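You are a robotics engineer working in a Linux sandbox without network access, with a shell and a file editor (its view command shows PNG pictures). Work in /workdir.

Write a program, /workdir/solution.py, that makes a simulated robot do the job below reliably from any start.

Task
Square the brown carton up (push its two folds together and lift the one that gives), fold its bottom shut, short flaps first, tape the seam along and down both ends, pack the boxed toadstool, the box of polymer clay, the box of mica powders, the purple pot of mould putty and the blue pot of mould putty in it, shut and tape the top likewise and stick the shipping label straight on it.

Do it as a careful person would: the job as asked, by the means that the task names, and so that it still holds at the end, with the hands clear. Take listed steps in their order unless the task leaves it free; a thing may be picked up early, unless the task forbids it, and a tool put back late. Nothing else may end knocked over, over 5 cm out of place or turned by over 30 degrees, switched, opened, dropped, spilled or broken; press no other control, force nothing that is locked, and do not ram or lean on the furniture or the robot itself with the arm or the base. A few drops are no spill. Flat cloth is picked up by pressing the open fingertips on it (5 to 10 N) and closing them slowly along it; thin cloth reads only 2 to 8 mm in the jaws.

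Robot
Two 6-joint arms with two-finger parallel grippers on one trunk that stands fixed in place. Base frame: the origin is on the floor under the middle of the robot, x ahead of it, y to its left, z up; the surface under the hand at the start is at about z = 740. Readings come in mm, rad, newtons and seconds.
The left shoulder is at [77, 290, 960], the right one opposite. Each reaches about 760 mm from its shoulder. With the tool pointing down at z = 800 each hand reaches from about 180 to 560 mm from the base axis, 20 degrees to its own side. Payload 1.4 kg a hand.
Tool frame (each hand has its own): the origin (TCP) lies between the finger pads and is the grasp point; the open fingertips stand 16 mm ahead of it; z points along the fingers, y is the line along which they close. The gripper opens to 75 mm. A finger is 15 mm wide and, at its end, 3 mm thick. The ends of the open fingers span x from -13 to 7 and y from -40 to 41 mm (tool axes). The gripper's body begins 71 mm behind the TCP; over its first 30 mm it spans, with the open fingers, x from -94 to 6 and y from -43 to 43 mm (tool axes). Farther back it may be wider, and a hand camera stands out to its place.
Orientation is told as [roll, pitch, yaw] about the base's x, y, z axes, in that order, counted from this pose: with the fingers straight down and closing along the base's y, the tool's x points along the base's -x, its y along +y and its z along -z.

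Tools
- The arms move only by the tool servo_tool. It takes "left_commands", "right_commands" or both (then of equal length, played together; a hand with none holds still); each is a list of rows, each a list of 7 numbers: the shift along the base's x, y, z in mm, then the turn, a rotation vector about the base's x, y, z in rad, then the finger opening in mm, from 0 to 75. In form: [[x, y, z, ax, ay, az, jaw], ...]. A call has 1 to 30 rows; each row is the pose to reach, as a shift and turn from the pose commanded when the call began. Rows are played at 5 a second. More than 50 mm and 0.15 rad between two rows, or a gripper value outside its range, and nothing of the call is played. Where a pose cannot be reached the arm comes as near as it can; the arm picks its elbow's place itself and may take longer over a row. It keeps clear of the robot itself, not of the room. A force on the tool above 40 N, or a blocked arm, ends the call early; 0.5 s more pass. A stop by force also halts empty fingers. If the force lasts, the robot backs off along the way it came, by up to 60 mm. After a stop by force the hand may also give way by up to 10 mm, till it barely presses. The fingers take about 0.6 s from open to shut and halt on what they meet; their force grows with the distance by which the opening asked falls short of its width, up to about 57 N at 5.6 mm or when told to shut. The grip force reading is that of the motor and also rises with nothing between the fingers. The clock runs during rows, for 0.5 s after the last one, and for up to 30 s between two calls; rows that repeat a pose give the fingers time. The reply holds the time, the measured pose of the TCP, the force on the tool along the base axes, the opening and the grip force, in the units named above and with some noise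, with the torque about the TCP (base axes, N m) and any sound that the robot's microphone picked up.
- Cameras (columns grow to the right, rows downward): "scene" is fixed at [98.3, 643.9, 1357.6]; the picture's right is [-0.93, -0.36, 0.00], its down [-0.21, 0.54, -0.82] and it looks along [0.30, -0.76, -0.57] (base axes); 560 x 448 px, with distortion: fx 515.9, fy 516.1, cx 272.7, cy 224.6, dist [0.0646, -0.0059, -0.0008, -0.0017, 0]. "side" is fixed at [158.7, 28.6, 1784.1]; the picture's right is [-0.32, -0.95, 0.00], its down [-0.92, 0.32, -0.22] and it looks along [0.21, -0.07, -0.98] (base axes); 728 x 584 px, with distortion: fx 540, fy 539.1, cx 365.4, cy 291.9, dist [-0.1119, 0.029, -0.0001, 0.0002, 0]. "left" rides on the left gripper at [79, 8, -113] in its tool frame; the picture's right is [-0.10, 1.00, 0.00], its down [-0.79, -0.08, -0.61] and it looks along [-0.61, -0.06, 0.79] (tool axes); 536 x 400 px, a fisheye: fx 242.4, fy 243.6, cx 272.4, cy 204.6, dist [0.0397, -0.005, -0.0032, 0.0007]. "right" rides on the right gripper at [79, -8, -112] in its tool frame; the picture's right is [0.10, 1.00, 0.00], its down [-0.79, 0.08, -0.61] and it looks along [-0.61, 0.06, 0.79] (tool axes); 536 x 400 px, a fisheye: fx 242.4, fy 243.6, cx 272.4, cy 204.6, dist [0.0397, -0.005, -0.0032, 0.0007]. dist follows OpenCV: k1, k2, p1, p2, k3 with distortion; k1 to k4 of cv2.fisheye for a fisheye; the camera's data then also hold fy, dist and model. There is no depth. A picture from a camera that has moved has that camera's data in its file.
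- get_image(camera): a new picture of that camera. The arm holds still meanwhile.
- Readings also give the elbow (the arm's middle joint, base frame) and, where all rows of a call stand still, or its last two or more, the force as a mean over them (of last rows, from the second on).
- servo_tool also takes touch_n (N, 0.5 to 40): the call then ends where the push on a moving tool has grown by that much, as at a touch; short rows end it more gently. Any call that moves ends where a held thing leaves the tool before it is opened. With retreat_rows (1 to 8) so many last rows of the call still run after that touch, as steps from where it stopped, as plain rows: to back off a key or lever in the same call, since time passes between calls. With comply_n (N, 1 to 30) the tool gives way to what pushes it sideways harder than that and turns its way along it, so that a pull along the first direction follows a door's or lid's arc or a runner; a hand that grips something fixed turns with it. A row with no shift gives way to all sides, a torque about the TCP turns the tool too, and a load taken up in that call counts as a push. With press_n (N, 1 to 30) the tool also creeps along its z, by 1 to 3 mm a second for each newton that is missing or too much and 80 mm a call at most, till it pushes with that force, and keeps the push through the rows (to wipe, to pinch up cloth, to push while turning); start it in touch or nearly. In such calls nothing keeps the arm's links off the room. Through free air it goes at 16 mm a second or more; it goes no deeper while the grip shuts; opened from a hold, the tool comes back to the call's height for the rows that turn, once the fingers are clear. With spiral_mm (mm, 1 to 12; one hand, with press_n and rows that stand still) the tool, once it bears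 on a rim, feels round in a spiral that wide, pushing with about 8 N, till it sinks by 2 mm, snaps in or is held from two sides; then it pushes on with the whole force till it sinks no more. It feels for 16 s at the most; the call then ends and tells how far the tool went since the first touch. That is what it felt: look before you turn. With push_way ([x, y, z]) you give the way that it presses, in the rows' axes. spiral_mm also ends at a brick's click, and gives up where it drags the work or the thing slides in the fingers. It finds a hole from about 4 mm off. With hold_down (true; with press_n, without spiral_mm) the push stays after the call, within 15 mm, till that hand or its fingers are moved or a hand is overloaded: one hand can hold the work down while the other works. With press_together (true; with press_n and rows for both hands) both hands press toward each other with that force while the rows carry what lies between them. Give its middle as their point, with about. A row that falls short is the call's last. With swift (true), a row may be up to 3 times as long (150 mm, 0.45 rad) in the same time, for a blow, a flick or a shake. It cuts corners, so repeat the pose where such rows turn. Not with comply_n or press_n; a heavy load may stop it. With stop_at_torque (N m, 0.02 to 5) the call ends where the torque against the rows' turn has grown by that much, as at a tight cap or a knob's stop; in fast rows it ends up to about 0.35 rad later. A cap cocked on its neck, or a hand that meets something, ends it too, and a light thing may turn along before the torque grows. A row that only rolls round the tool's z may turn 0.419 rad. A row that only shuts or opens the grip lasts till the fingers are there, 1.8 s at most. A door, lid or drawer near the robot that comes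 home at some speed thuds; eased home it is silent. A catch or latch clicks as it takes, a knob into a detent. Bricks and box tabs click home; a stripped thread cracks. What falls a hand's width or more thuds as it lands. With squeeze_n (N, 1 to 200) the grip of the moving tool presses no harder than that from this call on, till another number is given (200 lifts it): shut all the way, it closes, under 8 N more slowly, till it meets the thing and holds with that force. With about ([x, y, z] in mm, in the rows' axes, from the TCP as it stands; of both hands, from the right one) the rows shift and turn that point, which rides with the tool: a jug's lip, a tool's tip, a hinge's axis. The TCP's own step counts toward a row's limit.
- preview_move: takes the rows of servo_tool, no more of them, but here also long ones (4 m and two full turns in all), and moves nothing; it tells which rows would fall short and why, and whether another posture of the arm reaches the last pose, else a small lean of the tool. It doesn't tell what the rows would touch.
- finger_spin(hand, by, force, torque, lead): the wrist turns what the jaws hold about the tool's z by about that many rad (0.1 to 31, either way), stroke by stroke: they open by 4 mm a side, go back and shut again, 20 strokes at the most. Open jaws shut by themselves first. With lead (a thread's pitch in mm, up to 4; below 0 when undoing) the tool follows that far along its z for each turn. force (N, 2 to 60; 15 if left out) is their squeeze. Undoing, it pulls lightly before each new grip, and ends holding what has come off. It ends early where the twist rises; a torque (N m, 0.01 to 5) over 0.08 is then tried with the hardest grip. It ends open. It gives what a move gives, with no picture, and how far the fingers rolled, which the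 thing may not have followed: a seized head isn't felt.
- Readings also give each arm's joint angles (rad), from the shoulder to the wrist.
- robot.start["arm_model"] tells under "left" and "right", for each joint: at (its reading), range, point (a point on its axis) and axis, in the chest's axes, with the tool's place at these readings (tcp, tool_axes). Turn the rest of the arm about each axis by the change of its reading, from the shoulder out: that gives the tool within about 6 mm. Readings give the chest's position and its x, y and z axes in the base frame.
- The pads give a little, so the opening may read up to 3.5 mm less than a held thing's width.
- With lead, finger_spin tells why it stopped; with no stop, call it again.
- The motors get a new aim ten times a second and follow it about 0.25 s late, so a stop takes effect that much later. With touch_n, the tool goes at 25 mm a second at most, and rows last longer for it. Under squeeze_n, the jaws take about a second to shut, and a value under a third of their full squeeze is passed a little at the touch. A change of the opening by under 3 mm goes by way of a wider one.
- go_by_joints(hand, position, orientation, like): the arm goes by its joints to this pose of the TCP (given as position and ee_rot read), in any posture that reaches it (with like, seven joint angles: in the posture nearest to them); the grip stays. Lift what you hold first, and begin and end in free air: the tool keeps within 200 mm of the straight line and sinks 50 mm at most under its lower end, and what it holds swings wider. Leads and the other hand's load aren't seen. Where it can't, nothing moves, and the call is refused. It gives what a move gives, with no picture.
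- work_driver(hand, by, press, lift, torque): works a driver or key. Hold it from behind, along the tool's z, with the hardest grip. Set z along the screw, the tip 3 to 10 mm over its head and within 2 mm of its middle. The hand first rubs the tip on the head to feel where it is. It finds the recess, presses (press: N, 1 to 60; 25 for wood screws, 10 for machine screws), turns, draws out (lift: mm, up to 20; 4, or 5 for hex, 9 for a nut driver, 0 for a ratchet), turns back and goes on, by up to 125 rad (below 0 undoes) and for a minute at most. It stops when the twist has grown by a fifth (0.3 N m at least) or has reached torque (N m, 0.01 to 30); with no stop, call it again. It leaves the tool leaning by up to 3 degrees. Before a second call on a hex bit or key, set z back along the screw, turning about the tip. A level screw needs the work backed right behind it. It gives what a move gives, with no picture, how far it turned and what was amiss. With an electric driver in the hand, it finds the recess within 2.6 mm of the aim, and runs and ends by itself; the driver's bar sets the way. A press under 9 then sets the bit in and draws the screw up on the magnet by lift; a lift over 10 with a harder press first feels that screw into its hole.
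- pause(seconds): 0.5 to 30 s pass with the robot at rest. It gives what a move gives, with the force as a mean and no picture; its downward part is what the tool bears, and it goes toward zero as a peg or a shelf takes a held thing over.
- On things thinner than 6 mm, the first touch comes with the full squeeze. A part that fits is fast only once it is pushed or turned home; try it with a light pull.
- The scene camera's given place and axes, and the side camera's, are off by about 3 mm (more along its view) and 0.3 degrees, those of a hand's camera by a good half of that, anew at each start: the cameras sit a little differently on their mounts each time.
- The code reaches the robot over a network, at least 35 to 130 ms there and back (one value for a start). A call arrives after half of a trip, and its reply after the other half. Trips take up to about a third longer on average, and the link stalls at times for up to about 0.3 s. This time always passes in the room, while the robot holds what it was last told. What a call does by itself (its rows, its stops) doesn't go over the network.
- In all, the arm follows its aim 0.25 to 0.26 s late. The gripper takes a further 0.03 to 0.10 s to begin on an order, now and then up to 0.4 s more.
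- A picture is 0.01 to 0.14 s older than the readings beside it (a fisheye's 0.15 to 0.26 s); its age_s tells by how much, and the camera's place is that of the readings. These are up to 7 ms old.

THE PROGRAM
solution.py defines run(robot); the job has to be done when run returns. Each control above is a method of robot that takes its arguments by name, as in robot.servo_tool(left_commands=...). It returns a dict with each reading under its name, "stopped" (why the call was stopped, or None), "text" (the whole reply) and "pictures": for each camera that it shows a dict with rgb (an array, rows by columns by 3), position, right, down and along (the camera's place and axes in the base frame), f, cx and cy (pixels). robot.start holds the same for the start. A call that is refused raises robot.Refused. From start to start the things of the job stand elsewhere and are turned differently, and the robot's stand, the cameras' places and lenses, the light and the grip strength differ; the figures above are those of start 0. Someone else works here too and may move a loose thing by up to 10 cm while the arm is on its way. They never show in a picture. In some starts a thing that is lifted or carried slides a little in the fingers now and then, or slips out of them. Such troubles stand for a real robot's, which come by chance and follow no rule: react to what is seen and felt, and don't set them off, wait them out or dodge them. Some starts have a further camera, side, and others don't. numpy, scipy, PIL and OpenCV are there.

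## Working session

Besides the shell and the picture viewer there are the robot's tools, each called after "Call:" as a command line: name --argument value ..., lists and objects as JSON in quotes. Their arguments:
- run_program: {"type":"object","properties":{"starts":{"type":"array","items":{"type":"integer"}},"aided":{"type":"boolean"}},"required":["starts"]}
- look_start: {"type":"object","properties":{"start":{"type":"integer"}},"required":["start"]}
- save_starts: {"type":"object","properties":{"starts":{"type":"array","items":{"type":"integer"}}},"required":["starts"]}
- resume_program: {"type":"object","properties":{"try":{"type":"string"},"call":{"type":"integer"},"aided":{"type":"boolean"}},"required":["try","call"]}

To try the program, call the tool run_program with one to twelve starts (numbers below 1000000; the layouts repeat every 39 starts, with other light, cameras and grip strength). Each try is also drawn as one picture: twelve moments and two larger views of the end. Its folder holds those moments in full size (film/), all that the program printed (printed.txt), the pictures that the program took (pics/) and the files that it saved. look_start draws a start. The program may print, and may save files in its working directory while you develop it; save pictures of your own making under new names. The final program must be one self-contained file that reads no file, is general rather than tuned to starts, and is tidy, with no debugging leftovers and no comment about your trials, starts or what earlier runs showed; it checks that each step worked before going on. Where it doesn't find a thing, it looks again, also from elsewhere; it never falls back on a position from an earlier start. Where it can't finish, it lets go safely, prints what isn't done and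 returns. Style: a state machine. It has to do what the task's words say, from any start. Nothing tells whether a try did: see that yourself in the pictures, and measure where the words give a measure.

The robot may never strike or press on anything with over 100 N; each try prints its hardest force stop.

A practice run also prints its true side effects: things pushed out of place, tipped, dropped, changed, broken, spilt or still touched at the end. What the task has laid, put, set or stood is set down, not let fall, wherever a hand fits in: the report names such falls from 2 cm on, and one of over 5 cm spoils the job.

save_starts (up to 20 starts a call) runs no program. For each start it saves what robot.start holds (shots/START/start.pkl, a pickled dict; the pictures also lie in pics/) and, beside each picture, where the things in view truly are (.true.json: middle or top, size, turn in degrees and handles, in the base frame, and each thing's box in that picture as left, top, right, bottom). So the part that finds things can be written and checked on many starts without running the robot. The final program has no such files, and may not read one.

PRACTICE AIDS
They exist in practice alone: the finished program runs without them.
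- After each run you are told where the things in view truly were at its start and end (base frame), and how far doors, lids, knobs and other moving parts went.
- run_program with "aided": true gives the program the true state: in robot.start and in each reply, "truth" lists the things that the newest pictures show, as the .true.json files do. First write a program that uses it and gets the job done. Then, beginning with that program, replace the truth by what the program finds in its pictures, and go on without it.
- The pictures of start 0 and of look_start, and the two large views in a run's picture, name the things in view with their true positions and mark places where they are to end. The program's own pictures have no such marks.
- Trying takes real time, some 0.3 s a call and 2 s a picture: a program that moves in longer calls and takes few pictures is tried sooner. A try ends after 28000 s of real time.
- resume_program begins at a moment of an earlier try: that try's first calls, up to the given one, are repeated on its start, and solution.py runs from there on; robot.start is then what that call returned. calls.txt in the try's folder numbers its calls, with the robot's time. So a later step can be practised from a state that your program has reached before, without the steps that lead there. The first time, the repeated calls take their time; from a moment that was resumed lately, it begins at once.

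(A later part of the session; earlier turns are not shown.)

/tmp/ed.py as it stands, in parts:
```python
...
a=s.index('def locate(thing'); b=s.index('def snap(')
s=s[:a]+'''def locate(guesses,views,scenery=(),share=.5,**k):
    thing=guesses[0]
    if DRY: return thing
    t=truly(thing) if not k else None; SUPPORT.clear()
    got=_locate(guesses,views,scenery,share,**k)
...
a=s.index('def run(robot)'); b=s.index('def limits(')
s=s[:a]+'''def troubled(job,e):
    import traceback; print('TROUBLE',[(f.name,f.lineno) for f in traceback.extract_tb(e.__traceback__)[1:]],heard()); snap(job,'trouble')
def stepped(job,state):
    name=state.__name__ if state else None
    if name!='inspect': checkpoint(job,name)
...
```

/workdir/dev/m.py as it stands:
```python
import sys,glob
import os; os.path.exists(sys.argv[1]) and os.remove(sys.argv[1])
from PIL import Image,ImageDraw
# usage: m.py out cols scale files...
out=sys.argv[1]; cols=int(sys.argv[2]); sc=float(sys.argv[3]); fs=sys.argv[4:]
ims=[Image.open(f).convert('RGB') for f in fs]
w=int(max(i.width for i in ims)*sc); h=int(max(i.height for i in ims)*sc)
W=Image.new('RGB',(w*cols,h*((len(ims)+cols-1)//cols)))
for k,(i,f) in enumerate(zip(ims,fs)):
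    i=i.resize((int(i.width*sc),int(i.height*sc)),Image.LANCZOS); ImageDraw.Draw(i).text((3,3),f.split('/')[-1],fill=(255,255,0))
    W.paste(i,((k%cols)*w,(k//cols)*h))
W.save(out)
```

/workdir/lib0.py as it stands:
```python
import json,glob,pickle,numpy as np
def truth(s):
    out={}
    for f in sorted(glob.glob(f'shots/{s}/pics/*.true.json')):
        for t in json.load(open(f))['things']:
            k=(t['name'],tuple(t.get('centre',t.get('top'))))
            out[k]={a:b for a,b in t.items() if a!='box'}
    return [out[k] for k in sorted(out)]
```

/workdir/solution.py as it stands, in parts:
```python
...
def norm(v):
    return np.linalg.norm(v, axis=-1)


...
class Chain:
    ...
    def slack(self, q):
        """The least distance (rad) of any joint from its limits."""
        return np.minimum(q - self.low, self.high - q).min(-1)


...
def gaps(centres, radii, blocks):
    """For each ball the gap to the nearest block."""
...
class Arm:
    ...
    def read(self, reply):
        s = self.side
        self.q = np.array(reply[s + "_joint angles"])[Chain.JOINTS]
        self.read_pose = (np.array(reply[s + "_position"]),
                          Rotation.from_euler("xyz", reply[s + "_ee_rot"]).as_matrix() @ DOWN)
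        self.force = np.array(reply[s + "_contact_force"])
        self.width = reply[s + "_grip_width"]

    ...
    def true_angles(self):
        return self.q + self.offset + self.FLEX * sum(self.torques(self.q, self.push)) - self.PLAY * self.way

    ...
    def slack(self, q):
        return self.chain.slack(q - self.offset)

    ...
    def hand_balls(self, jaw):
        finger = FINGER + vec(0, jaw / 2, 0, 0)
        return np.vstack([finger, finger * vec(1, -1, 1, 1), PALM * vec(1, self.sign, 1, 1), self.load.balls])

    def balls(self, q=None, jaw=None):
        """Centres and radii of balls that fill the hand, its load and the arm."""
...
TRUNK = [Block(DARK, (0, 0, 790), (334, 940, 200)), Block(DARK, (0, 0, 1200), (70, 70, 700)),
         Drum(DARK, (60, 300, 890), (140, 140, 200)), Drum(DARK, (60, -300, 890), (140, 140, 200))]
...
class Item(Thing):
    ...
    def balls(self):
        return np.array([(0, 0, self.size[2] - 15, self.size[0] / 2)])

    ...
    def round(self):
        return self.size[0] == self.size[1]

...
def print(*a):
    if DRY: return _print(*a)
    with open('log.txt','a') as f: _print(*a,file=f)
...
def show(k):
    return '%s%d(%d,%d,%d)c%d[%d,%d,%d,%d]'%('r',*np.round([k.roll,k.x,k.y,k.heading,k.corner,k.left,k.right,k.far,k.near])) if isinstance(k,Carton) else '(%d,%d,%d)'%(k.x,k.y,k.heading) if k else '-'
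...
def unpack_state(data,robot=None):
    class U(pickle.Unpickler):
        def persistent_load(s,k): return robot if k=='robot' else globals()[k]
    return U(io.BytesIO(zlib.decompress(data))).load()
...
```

```bash
cd /workdir && cat mk.sh sm.sh all.sh && cat dev/debug.py && cat dev/off.py && cat dev/f2.py && ls dev
```

```text
#!/bin/bash
# mk.sh [checkpoint.pkl]; env X=extra file, FIRST, LAST, N, CAMS, HYB=1, D=checkpoint for the dry run only
cd /workdir; cat src/*.py dev/debug.py $X > solution.py
echo "FIRST='$FIRST'; LAST='$LAST'; MAXREC=${R:-3}" >> solution.py
if [ -n "$CAMS" ]; then echo "CAMS='$CAMS'.split()" >> solution.py; fi
if [ -n "$1" ]; then echo "STATE='$(base64 -w0 $1)'" >> solution.py; fi
if [ -n "$1$D" ]; then python3 dev/dry.py ${D:-$1} 2>&1 | tail -${N:-3}; else python3 -c "import solution" && echo built; fi
#!/bin/bash
# one-paragraph summary of each log
for d in /workdir/runs/$1*; do echo "== ${d##*/}"; grep -E "^CK|^[a-z_]+: |^Not done|^The job|^survey|tight" $d/log.txt | grep -v "tight fold_long" | sed -E 's/^CK ([0-9]+) (fold_)?([a-zA-Z_]+) t=.*/\3@\1/; s/^([a-z_]+: .*)/[[\1]]/; s/_flaps?@/@/; s/(Not done.{30}).*/\1/' | tr -s ' \n' ' ' | cut -c1-1500; echo; done
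#!/bin/bash
# dry run on all synthetic layouts
cd /workdir; python3 dev/dry.py syn/0?.pkl > /tmp/d0.txt 2>&1 & python3 dev/dry.py syn/1?.pkl > /tmp/d1.txt 2>&1; wait
cat /tmp/d0.txt /tmp/d1.txt | grep -v -E "^CK|gun in hand${V:+|$V}" | tr -s ' ' | tr '\n' ';' | sed 's/== syn\//\n/g; s/.pkl//g; s/tight //g'
import pickle, time, sys, base64, zlib, io
np.set_printoptions(precision=1,suppress=True,linewidth=200)
TRUTH={}; HEARD=[]; JOB=[None]; COUNT=[0]; DRY=False; CAMS=('scene',); SUPPORT=[]; SCORES={}; HYBRID=False; FRESH={}; LINES=[]
_print=print
def print(*a):
    if DRY: return _print(*a)
    with open('log.txt','a') as f: _print(*a,file=f)
def note(rig,reply,rows):
    if max(r[2] for r in rows)>.9: HEARD.append('strain %.2f'%max(r[2] for r in rows)); DRY and print(HEARD.pop(),sys._getframe(3).f_code.co_name,sys._getframe(3).f_lineno)
    HEARD.extend(l[7:] if l.startswith('heard') else l[:90] for l in reply['text'].split('\n') if l.startswith(('heard','right hand','left hand','stopped')))
LIM=False
def rated(arm,score,R,points,turns,jaw,blocks,touched):
    if score<.3 and LIM:
        P=np.reshape(points,(-1,3))
        for p,M in zip(P,np.broadcast_to(turns@R,(len(P),3,3))): print('   z',M[:,2],'slack %.2f'%arm.slack(arm.angles(p,M)),len(blocks)); limits(arm,p,M,jaw,blocks+list(touched))
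    if score<.3: print('  tight',sys._getframe(2).f_code.co_name,sys._getframe(2).f_lineno,arm.side,'%.2f'%score)
def upd(r):
    seen={}
    for t in r.get('truth',[]):
        n=t['name'].replace('brown carton ','')
        if n in seen and 'pot' in n: n+='2'
        seen[n]=t
    for n in ('right wall','back wall'):
        if n in seen and 'left wall' not in seen: seen['left wall']={'now':seen[n]['now'] if n[0]=='r' else 180-seen[n]['now']}
    TRUTH.update(seen); FRESH.update(seen); return seen
def gauge(t):
    a,b=TRUTH.get('gauge',{'g':(t,t)})['g']; p=b.at((t.origin-a.origin)@a.axes)
    return replace(t,x=p[0],y=p[1],heading=t.heading+b.heading-a.heading)
def truly(guess,T=FRESH):
    if DRY: return guess
    if isinstance(guess,Gun) and 'red tape gun' in T and guess.level==TABLE:
        g=T['red tape gun']; p=vec(*g['centre'])+turn(Z,g['yaw'])@vec(37,9,0); return gauge(Gun(p[0],p[1],g['yaw']))
    if isinstance(guess,Printer) and 'shipping label' in T:
        l=T['shipping label']; return gauge(Printer(*l['centre'][:2],l['yaw']+90))
    if isinstance(guess,Label) and 'shipping label' in T:
        l=T['shipping label']; return gauge(Label(*l['centre'][:2],l['yaw']+90,l['centre'][2]))
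    if isinstance(guess,Flat) and 'brown carton' in T:
        c=T['brown carton']; m=vec(*c['centre'])-turn(Z,c['yaw']+180)@X*75; return gauge(Flat(m[0],m[1],(c['yaw']+180)%360))
    if isinstance(guess,Carton) and 'brown carton' in TRUTH:
        T=TRUTH; c=T['brown carton']; k=replace(guess,x=0,y=0,heading=(c['yaw']+180)%360,corner=T['left wall']['now'])
        if abs(c['tilt']-min(k.roll,360-k.roll))>10: return None
        m=vec(*c['centre'])+76.5*k.across*(-1 if k.roll>=180 else 1)
        end=' top flap' if k.roll>=180 else ' bottom flap'; names=('left','right')+(('front','back') if k.roll>=180 else ('back','front'))
        return gauge(replace(k,x=m[0],y=m[1],**{s:T.get(n+end,{'now':0})['now'] for s,n in zip(SIDES,names)}))
    if isinstance(guess,Item):
        c=[gauge(replace(guess,x=t['centre'][0],y=t['centre'][1],heading=guess.heading if guess.round else t['yaw'],level=t['centre'][2]-t['size'][2]/2)) for n,t in T.items() if 'size' in t and n.rstrip('2') in guess.name]
        return min(c,key=lambda t:norm(t.origin-guess.origin)) if c else None
def delta(a,b):
    if not(a and b): return '-'
    v=[a.x-b.x,a.y-b.y,(a.heading-b.heading+90)%180-90]+([getattr(a,k)-getattr(b,k) for k in('corner',*SIDES)] if isinstance(a,Carton) and isinstance(b,Carton) else [a.level-b.level])
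    return '('+','.join('%d'%round(x) for x in v)+')'
def show(k):
    return '%s%d(%d,%d,%d)c%d[%d,%d,%d,%d]'%('r',*np.round([k.roll,k.x,k.y,k.heading,k.corner,k.left,k.right,k.far,k.near])) if isinstance(k,Carton) else '(%d,%d,%d)'%(k.x,k.y,k.heading) if k else '-'
def heard():
    s='+'.join(HEARD).replace(', ',''); HEARD.clear(); return '' if DRY else s
def surveyed(job,views,support):
    open('survey.pkl','wb').write(pack_state((job,[v.raw for v in views],TRUTH),1))
    TRUTH.pop('gauge',0); t=truly(job.carton,TRUTH)
    if t: TRUTH['gauge']={'g':(t,job.carton)}
    print('survey',show(job.carton),delta(job.carton,t),'%.2f'%(support[:,0]/support[:,1].clip(1)).min(),*[delta(k,truly(k,TRUTH)) for k in job.things()[1:]],heard()); print('  ',*LINES); LINES.clear()
_View=View.__init__
def _init(s,camera,rgb,q,balls): _View(s,camera,rgb,q,balls); s.raw=(camera,rgb,q,balls)
View.__init__=_init
_look=Eyes.look
RENDER=False
def look(s,*a,**k): FRESH.clear(); return [] if DRY and not RENDER else _look(s,*a,**k)
Eyes.look=look
_locate=locate
def locate(guesses,views,scenery=(),share=.5,**k):
    thing=guesses[0]
    if DRY and not RENDER: return thing
    if len(views)>8:
        SUPPORT.clear(); got=_locate(guesses,views,scenery,share,**k); LINES.append(SUPPORT[0]); return got
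    t=truly(thing) if not k else None; SUPPORT.clear()
    got=_locate(guesses,views,scenery,share,**k)
    if got and not k and type(got)!=type(thing) or isinstance(got,Carton) and got.roll!=thing.roll: t=truly(got)
    open(f'v{COUNT[0]:03d}.pkl','wb').write(pack_state(dict(guess=thing,truth=t,got=got,k=k,scenery=scenery,views=[v.raw for v in views]),1))
    f=sys._getframe(1)
    while f.f_code.co_name in('see','<genexpr>','<listcomp>'): f=f.f_back
    print(COUNT[0],f.f_code.co_name,thing.name.split()[-1 if 'pot' not in thing.name else 0],show(t or got),'guess',delta(thing,t or got),'err',delta(got,t) if got else 'NONE',*SUPPORT,heard()); COUNT[0]+=1
    return got
def snap(job,tag,cams=None,save=False):
    if DRY: return {}
    FRESH.clear()
    for c in cams or CAMS:
        r=job.rig.robot.get_image(camera=c)
        cv2.imwrite(f's{COUNT[0]:03d}_{tag}_{c}.png',r['pictures'][c]['rgb'][...,::-1])
    seen=FRESH; c=seen.get('brown carton')
    print(COUNT[0],tag,' '.join('%s=%.0f'%(''.join(w[0] for w in n.split()[:2]),t['now']) for n,t in sorted(seen.items()) if abs(t.get('now',0))>2.5 and n not in('back wall','right wall')), ('(%d,%d,%d|%d,%d)'%(*c['centre'],c['yaw']+180,c['tilt'])) if c else '', *['%s(%d,%d,%d)w%.0f'%(a.side[0],*np.round(a.pose()[0]-a.p),a.width) for a in job.rig.arms],heard())
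    COUNT[0]+=1
    return seen
class Counted:
    def __init__(s,robot,n,first):
        s._r=robot; s.n=n; s.start={**first,**robot.start}; s.Refused=robot.Refused; s.time=0
    def __getattr__(s,k):
        f=getattr(s._r,k)
        def g(*a,**kw):
            s.n+=1; r=f(*a,**kw); s.time=r.get('time',s.time)
            if k=='get_image': upd(r)
            return r
        return g
def pack_state(o,level=6):
    class P(pickle.Pickler):
        def persistent_id(s,x):
            if isinstance(x,Counted): return 'robot'
            if isinstance(x,type) and x.__module__==Job.__module__: return x.__name__
    b=io.BytesIO(); P(b).dump(o); return zlib.compress(b.getvalue(),level)
def unpack_state(data,robot=None):
    class U(pickle.Unpickler):
        def persistent_load(s,k): return robot if k=='robot' else globals()[k]
    return U(io.BytesIO(zlib.decompress(data))).load()
def checkpoint(job,name):
    n=job.rig.robot.n; print('CK',n,name,'t=%d'%job.rig.robot.time)
    if not DRY: open(f'ck_{n}.pkl','wb').write(pack_state((job,name,n,TRUTH,COUNT[0])))
def begin(robot):
    robot=Counted(robot,0,{})
    if 'STATE' in globals():
        job,name,robot.n,T,COUNT[0]=unpack_state(base64.b64decode(STATE),robot); TRUTH.update(T)
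    else:
        upd(robot.start); job=Job(robot); name='survey'
    JOB[0]=job
    return job,name
def troubled(job,e):
    import traceback; print('TROUBLE',[(f.name,f.lineno) for f in traceback.extract_tb(e.__traceback__)[1:]],heard(),*LINES); LINES.clear(); snap(job,'trouble')
def stepped(job,state):
    name=state.__name__ if state else None
    if name!='inspect': checkpoint(job,name)
    if name==LAST or name=='recover' and (DRY or job.visits['recover']>=MAXREC): return None
    return state
def run(robot):
    job,name=begin(robot); job.visits['recover']=0
    if (FIRST or name)!='survey': Job.survey=getattr(Job,FIRST or name)
    job.run()
def limits(arm,p,R,jaw,blocks,rise=(0,)):
    out=[]
    for h in rise:
        c,r=arm.balls(arm.angles(p+h*Z,R),jaw); w=arm.room_wanted(); hb=arm.hand_balls(jaw)
        for j,b in enumerate(blocks):
            g=b.distance(c)-r; i=(g/w).argmin(); out.append((round(g[i]/w[i],2),round(g[i],1),h,b.colour,j,hb[i].round().tolist() if i<len(hb) else i-len(hb)))
    print('   limits',*[str(o).replace('np.float64','') for o in sorted(out,key=lambda o:o[0])[:3]])
import sys,pickle,time,os; sys.path.insert(0,'/workdir'); os.environ['OMP_NUM_THREADS']=os.environ['OPENBLAS_NUM_THREADS']='1'
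import glob
for f in sorted(glob.glob('/workdir/src/[1-4]*.py')): exec(compile(open(f).read(),f,'exec'))
np.set_printoptions(precision=1,suppress=True,linewidth=220)
from lib0 import truth
def layout(s):
    TT=truth(s); T={t['name'].replace('brown carton ',''):t for t in TT}; out={}
    out['items']=[(t['name'],*t['centre'][:2],t['yaw']) for t in TT if t['name'].startswith(('box','pot'))]
    ref={'brown carton':(75,0),'back bottom flap':(-75,89),'front bottom flap':(75,89),'front top flap':(75,-89),'left wall':(105,0),'inside':(75,45)}
    k=next(k for k in ref if k in T)
    if 'yaw' in T[k]: h=T[k]['yaw']+180
    else: a=T[k]['axis']; h=math.degrees(math.atan2(a[1],a[0]))%180
    m=vec(*T[k].get('centre',T[k].get('top')))-turn(Z,h)@vec(*ref[k],0)
    out['flat']=Flat(m[0],m[1],h)
    if 'red tape gun' in T: g=T['red tape gun']; p=vec(*g['centre'])+turn(Z,g['yaw'])@vec(37,9,0); out['gun']=Gun(p[0],p[1],g['yaw'])
    l=T['shipping label']; out['printer']=Printer(*l['centre'][:2],l['yaw']+90)
    return out
def overlay(view,things,scale=1.5,scenery=(),reach=0):
    im=cv2.resize(np.uint8(np.clip(view.rgb-8,0,255))[...,::-1],None,fx=scale,fy=scale,interpolation=cv2.INTER_CUBIC)
    e=edges_of(things); P=e[0]; solids=[s for t in (*things,*scenery) for s in t.looks()]
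    vis=view.cast(unit(P-view.p),solids)[1]>norm(P-view.p)-1
    for u in view.pixels(P[vis]):
        if u[0]>0: cv2.circle(im,tuple(np.int32(((u+.5)*scale-.5)*8)),7,(0,0,255),-1,cv2.LINE_AA,3)
    if reach:
        for u in view.match(*e,solids,reach).pixels: cv2.circle(im,tuple(np.int32(((u+.5)*scale-.5)*8)),7,(0,255,0),-1,cv2.LINE_AA,3)
    return im
def sheet(ims,cols,f='/tmp/m.png'):
    h,w=max(i.shape[0] for i in ims),max(i.shape[1] for i in ims); out=np.zeros((h*-(-len(ims)//cols),w*cols,3),np.uint8)
    for k,i in enumerate(ims): out[k//cols*h:k//cols*h+i.shape[0],k%cols*w:k%cols*w+i.shape[1]]=i
    cv2.imwrite(f,out)
def diff(a,b,m=180): return '(%d,%d,%d)'%tuple(np.round((a.x-b.x,a.y-b.y,(a.heading-b.heading+m/2)%m-m/2)))
def load_log(s,run='057'):
    class Rb: pass
    D=pickle.load(open(f'/workdir/runs/{run}_start{s}/log.pkl','rb')); r=Rb(); r.start=D['start']; rig=Rig(r); eyes=Eyes(rig); V=[]; L=layout(s)
    for e in D['log']:
        for a in rig.arms: a.__dict__.update(e['arms'][a.side])
        c=eyes.cameras[e['cam']]
        v=View(c,e['pic']['rgb'],c.arm and c.arm.true_angles(),all_of(a.balls(a.true_angles()) for a in rig.arms)); v.tag=e['tag']; V.append(v)
        if c.arm: v.raw=c.arm.q,c.arm.way,sum(c.arm.torques(c.arm.q,NO_PUSH))
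        for g in e['truth']:
            if g['name']=='red tape gun': p=vec(*g['centre'])+turn(Z,g['yaw'])@vec(37,9,0); L['gun']=Gun(p[0],p[1],g['yaw'])
            if g['name']=='leaflet' and g['centre'][1]>-400: L['leaf']=Leaflet(*g['centre'][:2],g['yaw']+90)
    return rig,eyes,V,L
def fd(a,b,m=180): return '(%.1f,%.1f,%.1f)'%(a.x-b.x,a.y-b.y,(a.heading-b.heading+m/2)%m-m/2)
import io,zlib
SUPPORT=[]; SCORES={}
def unpack(f):
    class U(pickle.Unpickler):
        def persistent_load(s,k): return None if k=='robot' else globals().get(k) or type(k,(),{})
    return U(io.BytesIO(zlib.decompress(open(f,'rb').read()))).load()
def case(f):
    D=unpack(f); D['views']=[View(*r) for r in D['views']]; return D
exec('def delta'+open('/workdir/dev/debug.py').read().split('def delta')[1].split('def heard')[0])
def cases(pattern,word='carton r'):
    for d in sorted(glob.glob('/workdir/runs/'+pattern)):
        if os.path.exists(d+'/log.txt'):
          for l in open(d+'/log.txt'):
            if word in l and ' guess ' in l: yield d+'/v%03d.pkl'%int(l.split()[0])
from off import *
for f in cases('059*'):
    D=case(f); t=D['truth']; V=D['views']; g=D['guess']; out=[]
    if norm(t.origin-g.origin)>60: continue
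    for views in (V,[v for v in V if v.camera.name!='side']):
        t0=time.time()
        for v in views: v.slip*=0; v.settle()
        (c,),s=fit([g],views,D['scenery'],reaches=(20,12,6),corner=8)
        d0=delta(c,t); m=[]
        for k in (FAR,NEAR,LEFT,RIGHT):
            c=c.with_flap(k,flap_angle(c,k,views)); sc=SCORES[k]; a=np.arange(-40,101,2); m.append(int(sc.max()-sc[abs(a-a[sc.argmax()])>12].max()))
        (c,),s=fit([c],views,D['scenery'],reaches=(4,2),corner=8)
        out+=[d0[:d0.rfind(',',0,d0.rfind(',',0,d0.rfind(',',0,d0.rfind(','))))],delta(c,t),m,'%d/%d'%tuple(s.sum(0)),'|']
    print(f[18:-4],len(V),*out,'%.1fs'%(time.time()-t0))
a10.py
a11.py
a2.py
a3.py
a4.py
a5.py
a6.py
a7.py
a8.py
a9.py
b1.py
b2.py
b3.py
b4.py
c.py
cal2.py
cam.py
collect.py
dbg.py
debug.py
dry.py
e1.py
e10.py
e11.py
e12.py
e13.py
e14.py
e15.py
e16.py
e17.py
e18.py
e19.py
e2.py
e20.py
e21.py
e22.py
e23.py
e24.py
e25.py
e3.py
e4.py
e5.py
e6.py
e7.py
e8.py
e9.py
f1.py
f2.py
f3.py
kin.py
ld.py
m.py
off.py
old_job.py
rig.py
sub.py
syn.py
true_eyes.py
x.py
x_label2.py
```

```bash
cd /workdir && ls runs/065_start6* | head -150 | tr '\n' ' '; echo; awk '/ck_245/,0' runs/065_start6*/log.txt | head -70
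```

```text
calls.txt ck_127.pkl ck_151.pkl ck_172.pkl ck_196.pkl ck_217.pkl ck_245.pkl ck_279.pkl ck_337.pkl ck_342.pkl ck_365.pkl ck_372.pkl ck_394.pkl ck_396.pkl ck_417.pkl ck_419.pkl ck_73.pkl ck_98.pkl film film.png log.txt pics printed.txt s001_put_right.png s005_push_scene.png s006_up_scene.png s007_up_scene.png s008_over_scene.png s011_pinched_scene.png s012_carried_scene.png s016_bent_scene.png s019_bent_scene.png s022_bent_scene.png s025_pressed_scene.png s026_far_scene.png s027_near_scene.png s031_roll_scene.png s032_roll_scene.png s033_roll_scene.png s034_roll_scene.png s035_roll_scene.png s036_trouble_scene.png s037_put_right.png s048_pressed_scene.png s049_trouble_scene.png s058_pressed_scene.png s059_trouble_scene.png s068_pressed_scene.png s069_trouble_scene.png s078_pressed_scene.png s079_trouble_scene.png solution.py survey.pkl v000.pkl v002.pkl v003.pkl v004.pkl v009.pkl v010.pkl v013.pkl v014.pkl v015.pkl v017.pkl v018.pkl v020.pkl v021.pkl v023.pkl v024.pkl v028.pkl v029.pkl v030.pkl v038.pkl v039.pkl v040.pkl v041.pkl v042.pkl v043.pkl v044.pkl v045.pkl v046.pkl v047.pkl v050.pkl v051.pkl v052.pkl v053.pkl v054.pkl v055.pkl v056.pkl v057.pkl v060.pkl v061.pkl v062.pkl v063.pkl v064.pkl v065.pkl v066.pkl v067.pkl v070.pkl v071.pkl v072.pkl v073.pkl v074.pkl v075.pkl v076.pkl v077.pkl 
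```

```bash
cd /workdir && for s in 6 3 17; do echo "== $s"; awk '/CK [0-9]+ tape/{f=1} f{print; n++} n>12{exit}' runs/065_start$s/log.txt | cut -c1-220; done; python3 dev/m.py /tmp/m.png 3 1 runs/065_start6/s03[345]_roll_scene.png $(ls runs/065_start3/s*roll_scene.png | sed -n 3,5p)
```

```text
== 6
CK 245 tape t=456
29 confirm gun (469,-605,20) guess (-1,1,0,0) err (-2,0,0,0) 144/159/0% 
30 see_load gun (534,-264,0) guess (2,1,0,4) err - 56/77/0% 
  in hand [-1.  -1.6 -3.4] [ 0.2 -0.  -0.4]
31 roll bb=90 fb=90 lb=90 lw=88 rb=90 (326,-185,866|133,90) l(-15,15,0)w44 r(-1,0,-1)w22 riprip
32 roll bb=90 fb=90 lb=90 lw=88 rb=90 (327,-184,866|133,90) l(-15,14,0)w44 r(-3,0,-1)w22 riprip
33 roll bb=90 fb=90 lb=90 lw=88 rb=90 (327,-184,866|133,90) l(-1,2,-1)w0 r(-1,-1,-1)w22 ripriprip
34 roll bb=90 fb=90 lb=90 lw=88 rb=90 (326,-185,866|133,90) l(-2,3,-1)w0 r(3,-6,14)w22 rip
35 roll bb=90 fb=90 lb=90 lw=88 rb=90 (327,-184,866|133,90) l(-3,3,-1)w0 r(12,6,59)w22 
tape: the tape gun is held up
TROUBLE [('tape', 1724), ('roll', 1700)] 
36 trouble bb=90 fb=90 lb=90 lw=88 rb=90 (327,-184,866|133,90) l(-3,3,-1)w0 r(12,6,59)w22 
CK 279 recover t=522
== 3
CK 255 tape t=448
32 confirm gun (394,-490,15) guess (0,1,0,0) err (0,0,0,0) 164/209/0% 
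33 see_load gun (591,-73,0) guess (0,-2,-1,-1) err - 43/72/0% 
  in hand [-0.4 -1.9  1.7] [-0.6  2.2 -0.7]
34 roll bb=90 fb=90 lb=90 lw=88 rb=90 (370,-98,866|157,90) l(-16,7,0)w45 r(0,1,-1)w22 riprip
35 roll bb=90 fb=90 lb=90 lw=88 rb=90 (370,-98,866|157,90) l(-16,7,0)w45 r(3,0,2)w22 riprip
36 roll bb=90 fb=90 lb=90 lw=88 rb=90 (370,-98,866|157,90) l(1,1,-3)w0 r(2,-1,0)w22 ripriprip
37 roll bb=90 fb=90 lb=90 lw=88 rb=90 (370,-98,866|157,90) l(1,1,-2)w0 r(27,-41,22)w22 rip
tape: the tape gun is held up
TROUBLE [('tape', 1723), ('roll', 1700)] 
38 trouble bb=90 fb=90 lb=90 lw=88 rb=90 (370,-98,866|157,90) l(1,1,-2)w0 r(27,-41,22)w22 
CK 287 recover t=510
39 put bb=90 fb=90 lb=90 lw=88 rb=90 (370,-98,866|157,90) l(1,1,1)w75 r(0,0,2)w22 snap
== 17
CK 254 tape t=466
28 confirm gun (415,-596,14) guess (1,3,1,0) err (0,2,0,0) 155/171/0% 
29 see_load gun (522,-272,0) guess (-1,-2,0,-3) err - 61/82/0% 
  in hand [-1.2 -1.9  1.7] [-0.1  2.5 -0.4]
30 roll bb=90 fb=90 lb=90 lw=88 rb=90 (309,-203,866|133,90) l(-14,14,0)w45 r(2,1,0)w22 riprip
31 roll bb=90 fb=90 lb=90 lw=88 rb=90 (309,-203,866|133,90) l(-14,14,0)w45 r(-1,0,0)w22 riprip
32 roll bb=90 fb=90 lb=90 lw=88 rb=90 (309,-203,866|133,90) l(1,1,-3)w0 r(0,-5,-1)w22 ripriprip
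33 roll bb=90 fb=90 lb=90 lw=88 rb=90 (308,-204,866|133,90) l(0,0,-3)w0 r(5,-2,18)w22 rip
34 roll bb=90 fb=90 lb=90 lw=88 rb=90 (308,-204,866|133,90) l(0,0,-3)w0 r(12,5,64)w22 
tape: the tape gun is held up
TROUBLE [('tape', 1724), ('roll', 1700)] 
35 trouble bb=90 fb=90 lb=90 lw=88 rb=90 (308,-204,866|133,90) l(0,0,-3)w0 r(12,5,64)w22 
CK 288 recover t=533
```

View /tmp/m.png

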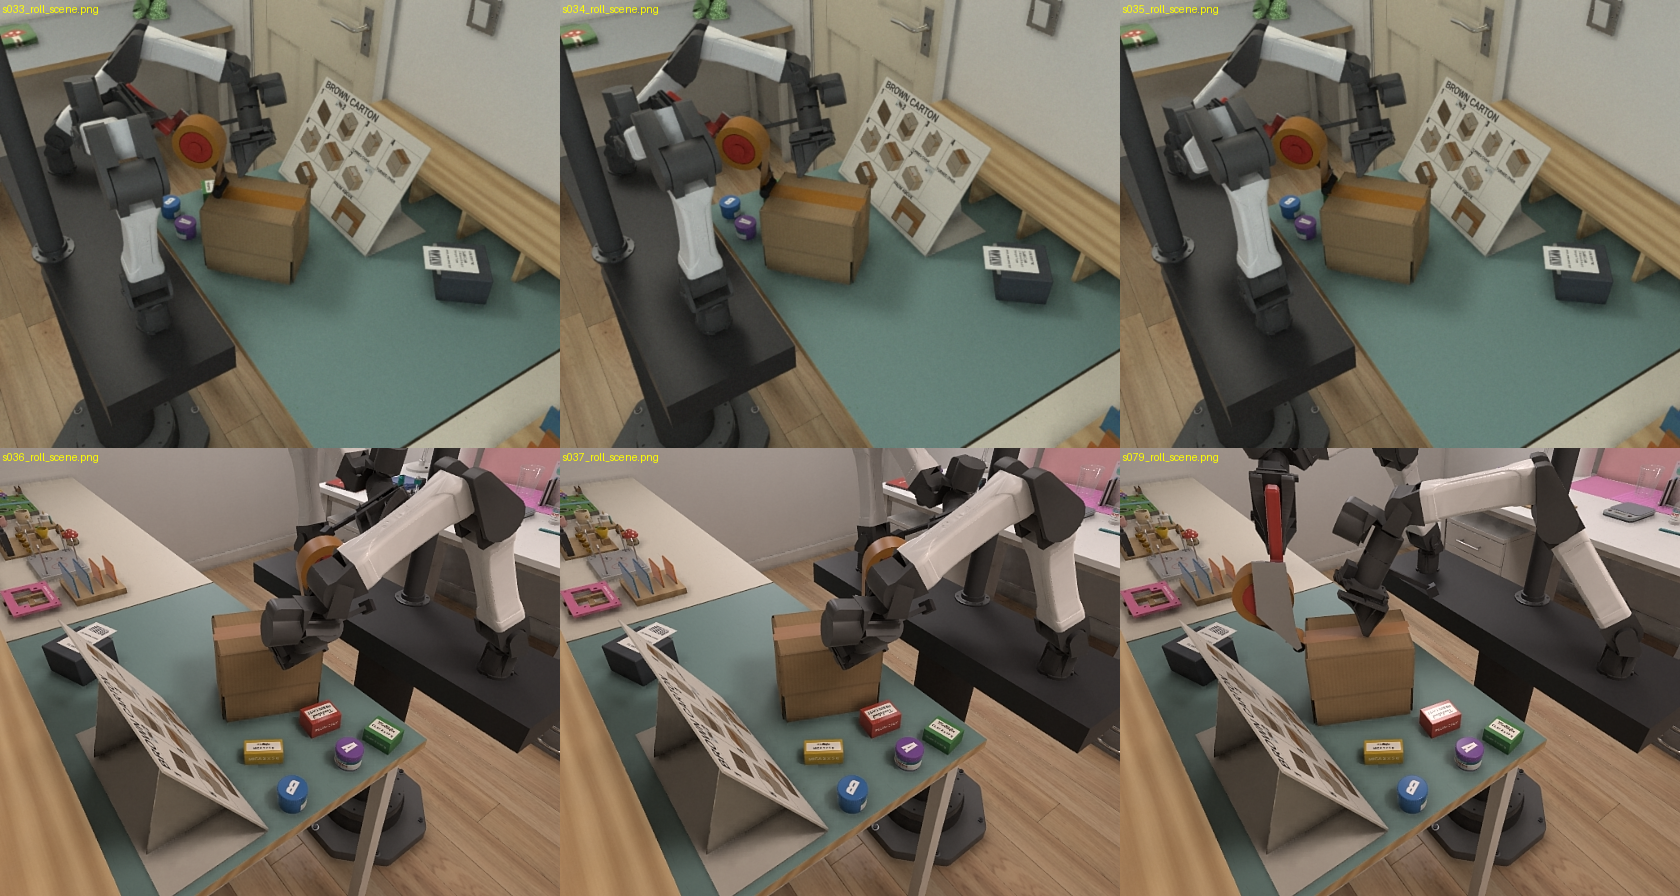

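```bash
cd /workdir && cat dev/dry.py dev/syn.py; sed -n 270,280p runs/065_start6/calls.txt | cut -c1-400; sed -n 280,288p runs/065_start3/calls.txt | cut -c1-400
```

```text
import os; os.environ['OMP_NUM_THREADS']=os.environ['OPENBLAS_NUM_THREADS']='1'
import sys,pickle,numpy as np,time,base64
sys.path.insert(0,'/workdir'); import solution as S
class Fake:
    class Refused(Exception): pass
    def __init__(s):
        s.start=pickle.load(open(f'/workdir/shots/1/start.pkl','rb')); s.r=dict(s.start); s.r['text']='heard: rip'
        s.ch={}; s.cmd={}; s.q={}
        for d in S.unpack_state(base64.b64decode(S.STATE),None)[0].rig.arms: s.ch[d.side]=d.nominal; s.cmd[d.side]=d.sent; s.r[d.side+"_joint angles"]=np.insert(d.q,2,0)
    def servo_tool(s,**k):
        for a in s.ch:
            if a+'_commands' in k:
                p,R=s.cmd[a]; arm=getattr(S.JOB[0],a)
                for row in k[a+'_commands']:
                    s.cmd[a]=(p+row[:3],S.rot(row[3:6])@R)
                s.q[a]=arm.aim-arm.offset-arm.FLEX*sum(arm.torques(arm.aim,arm.push))
                s.r[a+'_joint angles']=np.insert(s.q[a],2,0); s.r[a+'_grip_width']=row[6]; s.r[a+'_position']=s.cmd[a][0]
                s.r[a+'_ee_rot']=S.Rotation.from_matrix(s.cmd[a][1]@S.DOWN).as_euler('xyz'); n=len(k[a+'_commands'])
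        s.r['time']+=n/5+.5
        return dict(s.r)
    def pause(s,seconds): s.r['time']+=seconds; return dict(s.r)
    def get_image(s,camera):
        j=S.JOB[0]; c=j.eyes.cameras[camera]; v=S.View.__new__(S.View); v.p,R=c.place(c.arm and c.arm.true_angles(),0*c.error)
        things=[j.table,j.carton,*j.things(),*j.packed]+[j.label]*bool(j.label) if j.slots else s.world
        for a in j.rig.arms:
            if a.load.thing:
                p,M=a.pose(); M=M@a.load.axes.T; x,y,z=p-M@a.load.point; things.append(S.replace(a.load.thing,x=x,y=y,level=z,heading=0,posture=M))
        col=v.cast(c.grid.reshape(-1,3)@R.T,[b for t in things for b in t.looks()])[0].reshape(c.grid.shape[:2])
        pal=np.array([np.exp([S.TINTS.get(k,[(0,0)])[0][0],0,S.TINTS.get(k,[(0,0)])[0][1]])*{S.WHITE:200,S.DARK:40,S.UNSEEN:60}.get(k,105)-8 for k in range(11)])
        return dict(pictures={camera:dict(rgb=S.cv2.resize(np.uint8(pal[col]),c.shape))})
    def preview_move(s,**k): return dict(s.r)
    def go_by_joints(s,**k): return dict(s.r)
files=[os.path.abspath(f) for f in sys.argv[1:]]; os.makedirs('/tmp/dry',exist_ok=True); os.chdir('/tmp/dry'); S.DRY=True; S.check_grip=lambda *a:0
for ck in files:
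    print('==',ck[9:]); S.STATE=base64.b64encode(open(ck,'rb').read()); f=Fake()
    if os.environ.get('RENDER'):
        S.RENDER=True; st=S.unpack_state(open(ck,'rb').read(),S.Counted(f,0,{})); j=st[0]
        if os.environ['RENDER']=='2':
            f.world=[j.table,j.carton,*j.things()]; S.STATE=base64.b64encode(S.pack_state((S.Job(j.rig.robot),'survey',0,{},0)))
    t=time.time(); S.run(f); print('time %d cpu %d'%(f.r['time'],time.time()-t))
import os; os.environ['OMP_NUM_THREADS']=os.environ['OPENBLAS_NUM_THREADS']='1'
import sys; sys.path.insert(0,'/workdir')
import solution as S
from solution import *
from lib0 import truth
S.DRY=True
exec('def layout'+open('/workdir/dev/off.py').read().split('def layout')[1].split('def overlay')[0])
P={}
if os.path.exists('syn/places.pkl'): P=pickle.load(open('syn/places.pkl','rb'))
for s in range(20):
    class Rb: Refused=None
    r=Rb(); r.start=pickle.load(open(f'shots/{s}/start.pkl','rb')); job=Job(Counted(r,0,{})); L=layout(s); flat=L['flat']
    if s not in P:
        balls=all_of(a.balls() for a in job.rig.arms)
        V=[View(c,r.start['pictures'][n]['rgb'],c.arm and c.arm.true_angles(),balls) for n,c in job.eyes.cameras.items()]
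        table=search(Table(250,280),V,200,(0,)); (table,f2),_=fit([table,flat],V,reaches=(30,20,12,6,3),calibrate=True)
        gun=L.get('gun') or search(Gun(*flat.at(-290*X)[:2]),V,120,range(-10,30,5))
        items=[]; left=list(L['items'])
        for g in GOODS:
            t=next((t for t in left if t[0] in g.name),None)
            if t: left.remove(t)
            else: k=search(replace(g,x=480,y=120),V,280,range(0,180,10)); t=(0,k.x,k.y,k.heading)
            items.append(t[1:])
        P[s]=((table.x,table.y),(gun.x,gun.y,gun.heading),items)
    tb,g,items=P[s]
    job.table=Table(*tb); job.leaflet=Leaflet(*job.table.at(vec(495,-262,0))[:2]); job.printer=L['printer']; job.gun=Gun(*g); job.carton=flat
    job.items=[replace(k,x=t[0],y=t[1],heading=0 if k.round else t[2]) for k,t in zip(GOODS,items)]; job.slots=job.plan_slots()
    if len(sys.argv)>1: print(s,show(job.table),show(flat),(job.gun.origin-flat.origin)@flat.axes,'%d'%g[2],show(job.printer))
    open(f'syn/{s:02d}.pkl','wb').write(pack_state((job,'inspect',0,{},0)))
pickle.dump(P,open('syn/places.pkl','wb'))
270 504.9 s servo_tool
271 509.0 s servo_tool
272 511.9 s servo_tool
273 516.3 s servo_tool
274 516.5 s get_image
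275 519.5 s servo_tool
276 519.6 s get_image
277 522.1 s servo_tool
278 522.3 s get_image
279 522.4 s get_image
280 523.6 s pause
280 495.3 s servo_tool
281 500.6 s servo_tool
282 503.4 s servo_tool
283 507.8 s servo_tool
284 507.8 s get_image
285 510.8 s servo_tool
286 510.9 s get_image
287 511.0 s get_image
288 512.1 s pause
```

```bash
cd /workdir && cat > dev/g1.py <<'E'
import os; os.environ['OMP_NUM_THREADS']=os.environ['OPENBLAS_NUM_THREADS']='1'
import sys; sys.path.insert(0,'/workdir')
import solution as S
from solution import *
S.DRY=True
def ck(f): return unpack_state(open(f,'rb').read())[0]
def name(a,i):
    hb=a.hand_balls(a.width); return hb[i].round().tolist() if i<len(hb) else 'limb%d'%(i-len(hb))
if __name__=='__main__':
  for f in sys.argv[1:]:
    j=ck(f); print(f,show(j.carton))
    for which in ('true','aim'):
        (c1,r1),(c2,r2)=[a.balls(a.true_angles() if which=='true' else a.aim) for a in j.rig.arms]
        d=norm(c1[:,None]-c2)-r1[:,None]-r2
        for k in np.argsort(d.ravel())[:3]:
            i,k=np.unravel_index(k,d.shape); print('  ',which,'%.0f'%d[i,k],name(j.left,i),name(j.right,k),c2[k])
        g=gaps(c2,r2,TRUNK[:3]); print('   trunk',g.min(),name(j.right,g.argmin()),'slack',j.right.slack(j.right.aim), np.degrees(j.right.true_angles()-j.right.aim), np.degrees(j.right.aim))
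E
python3 dev/g1.py runs/065_start6/ck_279.pkl runs/065_start3/ck_287.pkl runs/065_start17/ck_288.pkl
```

```text
runs/065_start6/ck_279.pkl r90(378,-136,133)c90[90,90,90,90]
   true 43 [2.0, -2.0, 14.0, 2.0] [191.0, 34.0, 52.0, 27.0] [308.7 -43.8 914.7]
   true 44 [2.0, 2.0, 14.0, 2.0] [191.0, 34.0, 52.0, 27.0] [308.7 -43.8 914.7]
   true 46 [0.0, -3.0, 0.0, 4.0] [191.0, 34.0, 52.0, 27.0] [308.7 -43.8 914.7]
   trunk -35.35460016839322 limb0 slack 0.3733605489046572 [  1.5  -2.5  -3.1  -3.2   1.8 -11.5] [ 92.7   0.4 137.1 -28.1 150.1 -36. ]
   aim 59 [84.0, 8.0, -119.0, 16.0] [90.0, -27.0, 25.0, 58.0] [265.8 -16.6 967.4]
   aim 64 [-4.0, -8.0, -32.0, 8.0] [90.0, -27.0, 25.0, 58.0] [265.8 -16.6 967.4]
   aim 65 [-1.0, -5.0, -15.0, 5.0] [90.0, -27.0, 25.0, 58.0] [265.8 -16.6 967.4]
   trunk -26.841121937746045 limb0 slack 0.3733605489046572 [  1.5  -2.5  -3.1  -3.2   1.8 -11.5] [ 92.7   0.4 137.1 -28.1 150.1 -36. ]
runs/065_start3/ck_287.pkl r90(398,-23,156)c89[90,90,90,90]
   true 59 [2.0, -2.0, 14.0, 2.0] [184.0, 35.0, 58.0, 27.0] [316.9 -17.2 928. ]
   true 61 [2.0, 2.0, 14.0, 2.0] [184.0, 35.0, 58.0, 27.0] [316.9 -17.2 928. ]
   true 66 [-8.0, -2.0, 14.0, 2.0] [184.0, 35.0, 58.0, 27.0] [316.9 -17.2 928. ]
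   trunk -28.945253071535078 limb0 slack 0.40187734093140337 [-1.   0.2 -0.   1.   5.9 -5.9] [ 93.9 -11.1 136.5 -21.4 130.8 -43.8]
   aim 52 [84.0, 8.0, -119.0, 16.0] [85.0, -27.0, 27.0, 58.0] [ 247.8   42.1 1017.4]
   aim 59 [2.0, 2.0, 14.0, 2.0] [184.0, 35.0, 58.0, 27.0] [289.7  23.8 905.5]
   aim 59 [2.0, -2.0, 14.0, 2.0] [184.0, 35.0, 58.0, 27.0] [289.7  23.8 905.5]
   trunk -33.79087289031865 limb0 slack 0.40187734093140337 [-1.   0.2 -0.   1.   5.9 -5.9] [ 93.9 -11.1 136.5 -21.4 130.8 -43.8]
runs/065_start17/ck_288.pkl r90(367,-147,133)c90[90,90,90,90]
   true 39 [84.0, 8.0, -119.0, 16.0] [85.0, -27.0, 27.0, 58.0] [ 255.4  -19.9 1026.4]
   true 45 [2.0, -2.0, 14.0, 2.0] [184.0, 34.0, 58.0, 27.0] [298.4 -55.4 919.1]
   true 45 [2.0, 2.0, 14.0, 2.0] [184.0, 34.0, 58.0, 27.0] [298.4 -55.4 919.1]
   trunk -43.134891108859904 limb0 slack 0.35820493385228414 [  1.5  -2.4  -4.   -3.2   2.9 -12.3] [ 93.3  -2.6 139.6 -23.8 152.5 -33. ]
   aim 43 [84.0, 8.0, -119.0, 16.0] [85.0, -27.0, 27.0, 58.0] [255.  -26.7 967.4]
   aim 64 [60.0, 7.0, -121.0, 7.0] [85.0, -27.0, 27.0, 58.0] [255.  -26.7 967.4]
   aim 65 [-4.0, -8.0, -32.0, 8.0] [85.0, -27.0, 27.0, 58.0] [255.  -26.7 967.4]
   trunk -35.22441499105165 limb0 slack 0.35820493385228414 [  1.5  -2.4  -4.   -3.2   2.9 -12.3] [ 93.3  -2.6 139.6 -23.8 152.5 -33. ]
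```

```bash
cd /workdir && for s in 6 3 1; do echo "== $s"; awk '/CK [0-9]+ stand_up/{f=1} /CK [0-9]+ tape/{exit} f{print}' runs/065_start$s/log.txt | grep -v confirm | cut -c1-150; done
```

```text
== 6
CK 127 stand_up t=200
11 pinched bb=-21 lw=69 (372,-210,751|95,6) l(0,-2,11)w3 r(-2,-2,-3)w75 
12 carried bb=-8 lw=69 (308,-197,870|124,91) l(-2,3,0)w3 r(-2,-1,-4)w75 
13 find carton r90(376,-187,123)c69[0,0,-8,0] guess (4,-3,0,7,0,0,6,0) err NONE 243/375/2% 
14 find carton r90(376,-187,123)c69[0,0,-8,0] guess (4,-3,0,7,0,0,6,0) err (2,4,1,1,0,-2,4,-2) 243/374/2% 242/374/2% 100/367/16% 
CK 151 fold_short_flap t=247
16 bent bb=-8 fb=-14 lw=102 rb=55 (320,-189,865|126,90) l(5,6,-4)w3 r(35,-2,31)w0 
17 find carton r90(375,-152,133)c80[0,28,-8,-3] guess (-7,-8,-9,9,0,48,4,1) err (1,2,0,1,0,0,2,-1) 235/316/1% 
CK 172 fold_short_flap t=297
19 bent bb=-8 fb=-13 lw=87 rb=129 (327,-180,866|135,88) l(4,6,-2)w3 r(-13,-10,4)w0 
20 find carton r90(374,-136,138)c85[-1,71,-8,-3] guess (-4,-5,-5,4,1,5,2,-1) err (0,1,-1,2,-1,-1,0,-1) 250/336/0% 
CK 196 fold_short_flap t=352
22 bent bb=-8 fb=-9 lb=131 lw=93 rb=70 (329,-182,866|137,86) l(1,-4,7)w0 r(2,-2,-1)w3 
23 find carton r90(377,-137,134)c87[74,69,-8,-3] guess (-5,4,3,2,2,1,0,-1) err (1,0,-1,2,-2,-1,0,-1) 249/335/0% 
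CK 217 fold_long_flaps t=397
25 pressed bb=-8 fb=-3 lb=102 lw=87 rb=102 (326,-183,866|134,90) l(-1,2,-3)w75 r(-1,0,-1)w75 
  tight fold_long_flaps 1557 left 0.02
26 far bb=60 fb=-3 lb=86 lw=88 rb=89 (326,-182,866|133,90) l(0,1,0)w3 r(0,-1,-2)w74 
27 near bb=60 fb=90 lb=90 lw=88 rb=90 (326,-185,866|133,90) l(0,0,0)w3 r(5,-1,0)w0 
== 3
CK 127 stand_up t=190
11 pinched bb=-18 lw=71 (442,-75,754|69,8) l(4,-6,14)w3 r(0,-1,1)w75 
12 carried bb=-8 lw=71 (357,-127,872|133,92) l(-1,3,-1)w2 r(0,-1,1)w75 
13 find carton r90(421,-94,133)c71[0,0,-7,0] guess (9,-6,0,7,0,0,5,0) err (1,2,0,1,2,-2,3,-2) 285/387/0% 
CK 146 fold_short_flap t=221
15 bent bb=-7 fb=-13 lw=103 rb=39 (362,-119,864|135,89) l(3,7,-4)w3 r(26,-7,29)w0 
16 find carton r90(412,-61,143)c81[0,19,-6,-2] guess (-3,-12,-10,8,2,57,2,0) err (2,0,0,0,0,1,0,-2) 246/358/0% 
CK 168 fold_short_flap t=268
18 bent bb=-6 fb=-13 lw=104 rb=47 (365,-110,863|144,89) l(0,6,-5)w3 r(25,-2,29)w0 
19 find carton r90(405,-43,152)c81[0,24,-6,-2] guess (1,-11,-9,8,0,52,0,-2) err (0,-2,1,-1,0,0,-2,0) 236/343/1% 
CK 188 fold_short_flap t=312
21 bent fb=-5 ft=5 lw=86 rb=139 (369,-98,864|154,82) l(2,5,-4)w3 r(-11,-12,-6)w0 
22 find carton r90(395,-18,161)c87[0,86,-6,-2] guess (-1,-21,-8,2,0,-10,-2,0) err NONE 240/361/1% 
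23 find carton r90(395,-18,161)c87[0,86,-6,-2] guess (-1,-21,-8,2,0,-10,-2,0) err (0,-2,1,-1,0,-2,0,0) 233/359/1% 236/362/1% 83/302/16% 
CK 207 fold_short_flap t=348
25 bent bb=-6 fb=-7 lb=134 lw=93 rb=76 (369,-94,865|162,85) l(2,-2,2)w0 r(-2,-3,-5)w2 
26 find carton r90(397,-19,158)c87[75,76,-6,-2] guess (-6,0,4,2,1,8,0,0) err (1,-1,0,-1,-1,-2,0,-2) 225/332/0% 
CK 230 fold_long_flaps t=398
28 pressed bb=-6 ft=4 lb=103 lw=87 rb=103 (369,-93,866|158,90) l(1,0,0)w75 r(0,-2,-3)w75 
  tight fold_long_flaps 1557 left -0.06
29 far bb=60 lb=95 lw=87 rb=97 (369,-93,866|158,90) l(-1,2,-2)w3 r(0,0,-3)w75 
30 near bb=60 fb=90 ft=6 lb=90 lw=88 rb=90 (370,-99,866|157,90) l(-1,-2,-2)w3 r(3,-4,0)w0 
== 1
CK 133 stand_up t=213
11 pinched bb=-18 lw=71 (509,16,753|86,7) l(4,-4,14)w2 r(0,-1,-2)w74 
12 carried bb=-8 lw=71 (406,-104,869|139,91) l(-1,3,-1)w2 r(0,-1,-1)w74 
13 find carton r90(475,-67,139)c71[0,0,-7,0] guess (5,-3,0,6,0,0,5,0) err (-1,0,0,1,0,0,-1,-2) 262/356/0% 
CK 154 fold_short_flap t=244
15 bent bb=-6 fb=-12 lw=126 rb=22 rt=-6 (408,-102,864|140,88) l(0,3,-3)w2 r(35,12,31)w0 
16 find carton r90(458,-41,149)c82[0,9,-6,-1] guess (2,-7,-10,7,0,67,-2,-1) err (-2,-1,0,0,0,1,-2,-1) 246/322/0% 
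CK 173 fold_short_flap t=281
18 bent bb=-6 fb=-14 lw=87 rb=98 (411,-95,865|151,90) l(2,7,-2)w2 r(11,-4,31)w0 
fold_short_flap: a pose is out of reach
TROUBLE [('fold_short_flap', 1530), ('move', 460), ('play', 503)] left hand out of reachapproached as far as the arm can: row 5 (row 5: the arm would 
19 trouble bb=-6 fb=-12 lw=87 rb=98 (413,-93,866|151,87) l(0,0,0)w2 r(0,0,1)w0 
CK 187 recover t=308
recover: a pose is out of reach
TROUBLE [('recover', 1202), ('let_go', 1185), ('back_off', 1198), ('move', 460), ('play', 503)] left hand out of reachapproached as far as the arm can
20 trouble bb=-6 lw=86 rb=78 (409,-108,866|160,90) l(0,0,0)w13 r(3,3,7)w10 
CK 192 recover t=313
recover: a pose is out of reach
TROUBLE [('recover', 1202), ('let_go', 1185), ('back_off', 1198), ('move', 460), ('play', 503)] left hand out of reachapproached as far as the arm can
21 trouble bb=-6 lw=87 rb=74 (406,-108,866|159,90) l(0,0,0)w23 r(1,1,3)w20 
CK 197 recover t=318
22 find carton r90(435,-30,155)c87[-1,57,-6,1] guess (20,-12,-6,-5,1,-47,-2,-3) err (-2,-1,0,0,1,-1,-2,-1) 215/314/0% 
23 recover gun (457,-417,40) guess (0,-1,0,0) err - 91/113/0% 
24 recover clay (553,224,-31) guess (1,0,0,0) err (1,0,-1,0) 54/72/3% 
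25 recover toadstool (611,348,155) guess (1,0,0,0) err (1,0,1,0) 42/52/0% 
26 recover powders (638,191,-99) guess (1,-3,-2,0) err NONE 38/83/0% 
27 find powders (638,191,-99) guess (1,-3,-2,0) err NONE 56/95/0% 
28 find powders (638,191,-99) guess (1,-3,-2,0) err (1,0,-1,0) 55/95/0% 53/95/0% 56/96/0% 0/64/2% 
29 recover purple (460,229,0) guess (1,1,0,0) err (0,2,0,0) 37/50/0% 
30 recover blue (417,338,0) guess (1,1,0,0) err (1,1,0,0) 27/40/8% 
31 find carton r90(435,-30,155)c87[-1,57,-6,1] guess (-2,-1,0,0,1,-1,-2,-1) err (-2,-1,0,0,1,-1,-2,-1) 213/279/0% 
CK 227 fold_short_flap t=353
33 bent bb=-6 fb=-7 ft=5 lw=86 rb=132 (398,-93,865|156,83) l(0,3,-4)w2 r(-4,-7,2)w0 
34 find carton r90(429,-14,163)c86[-1,73,-6,-2] guess (0,-15,-8,3,1,3,-2,2) err (-1,0,0,0,1,-1,-2,0) 223/308/0% 
CK 250 fold_short_flap t=405
36 bent bb=-7 fb=-8 ft=5 lb=136 lw=93 rb=72 (400,-84,865|163,85) l(2,-3,3)w0 r(-1,-1,-1)w2 
37 find carton r90(434,-10,158)c87[75,72,-7,-2] guess (-10,-2,5,2,1,0,-1,0) err (-2,0,0,0,-1,-2,-1,0) 232/283/0% 
CK 269 fold_long_flaps t=441
39 pressed bb=-6 lb=102 lw=88 rb=101 (400,-83,866|158,90) l(1,-1,-3)w74 r(0,0,-1)w75 
  tight fold_long_flaps 1557 left -0.03
40 far bb=60 lb=86 lw=87 rb=89 (400,-82,866|158,90) l(1,3,0)w2 r(1,-1,-1)w75 
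41 near bb=60 fb=90 lb=90 lw=88 rb=90 (399,-89,866|157,90) l(1,-2,-2)w2 r(0,-10,1)w0 
```

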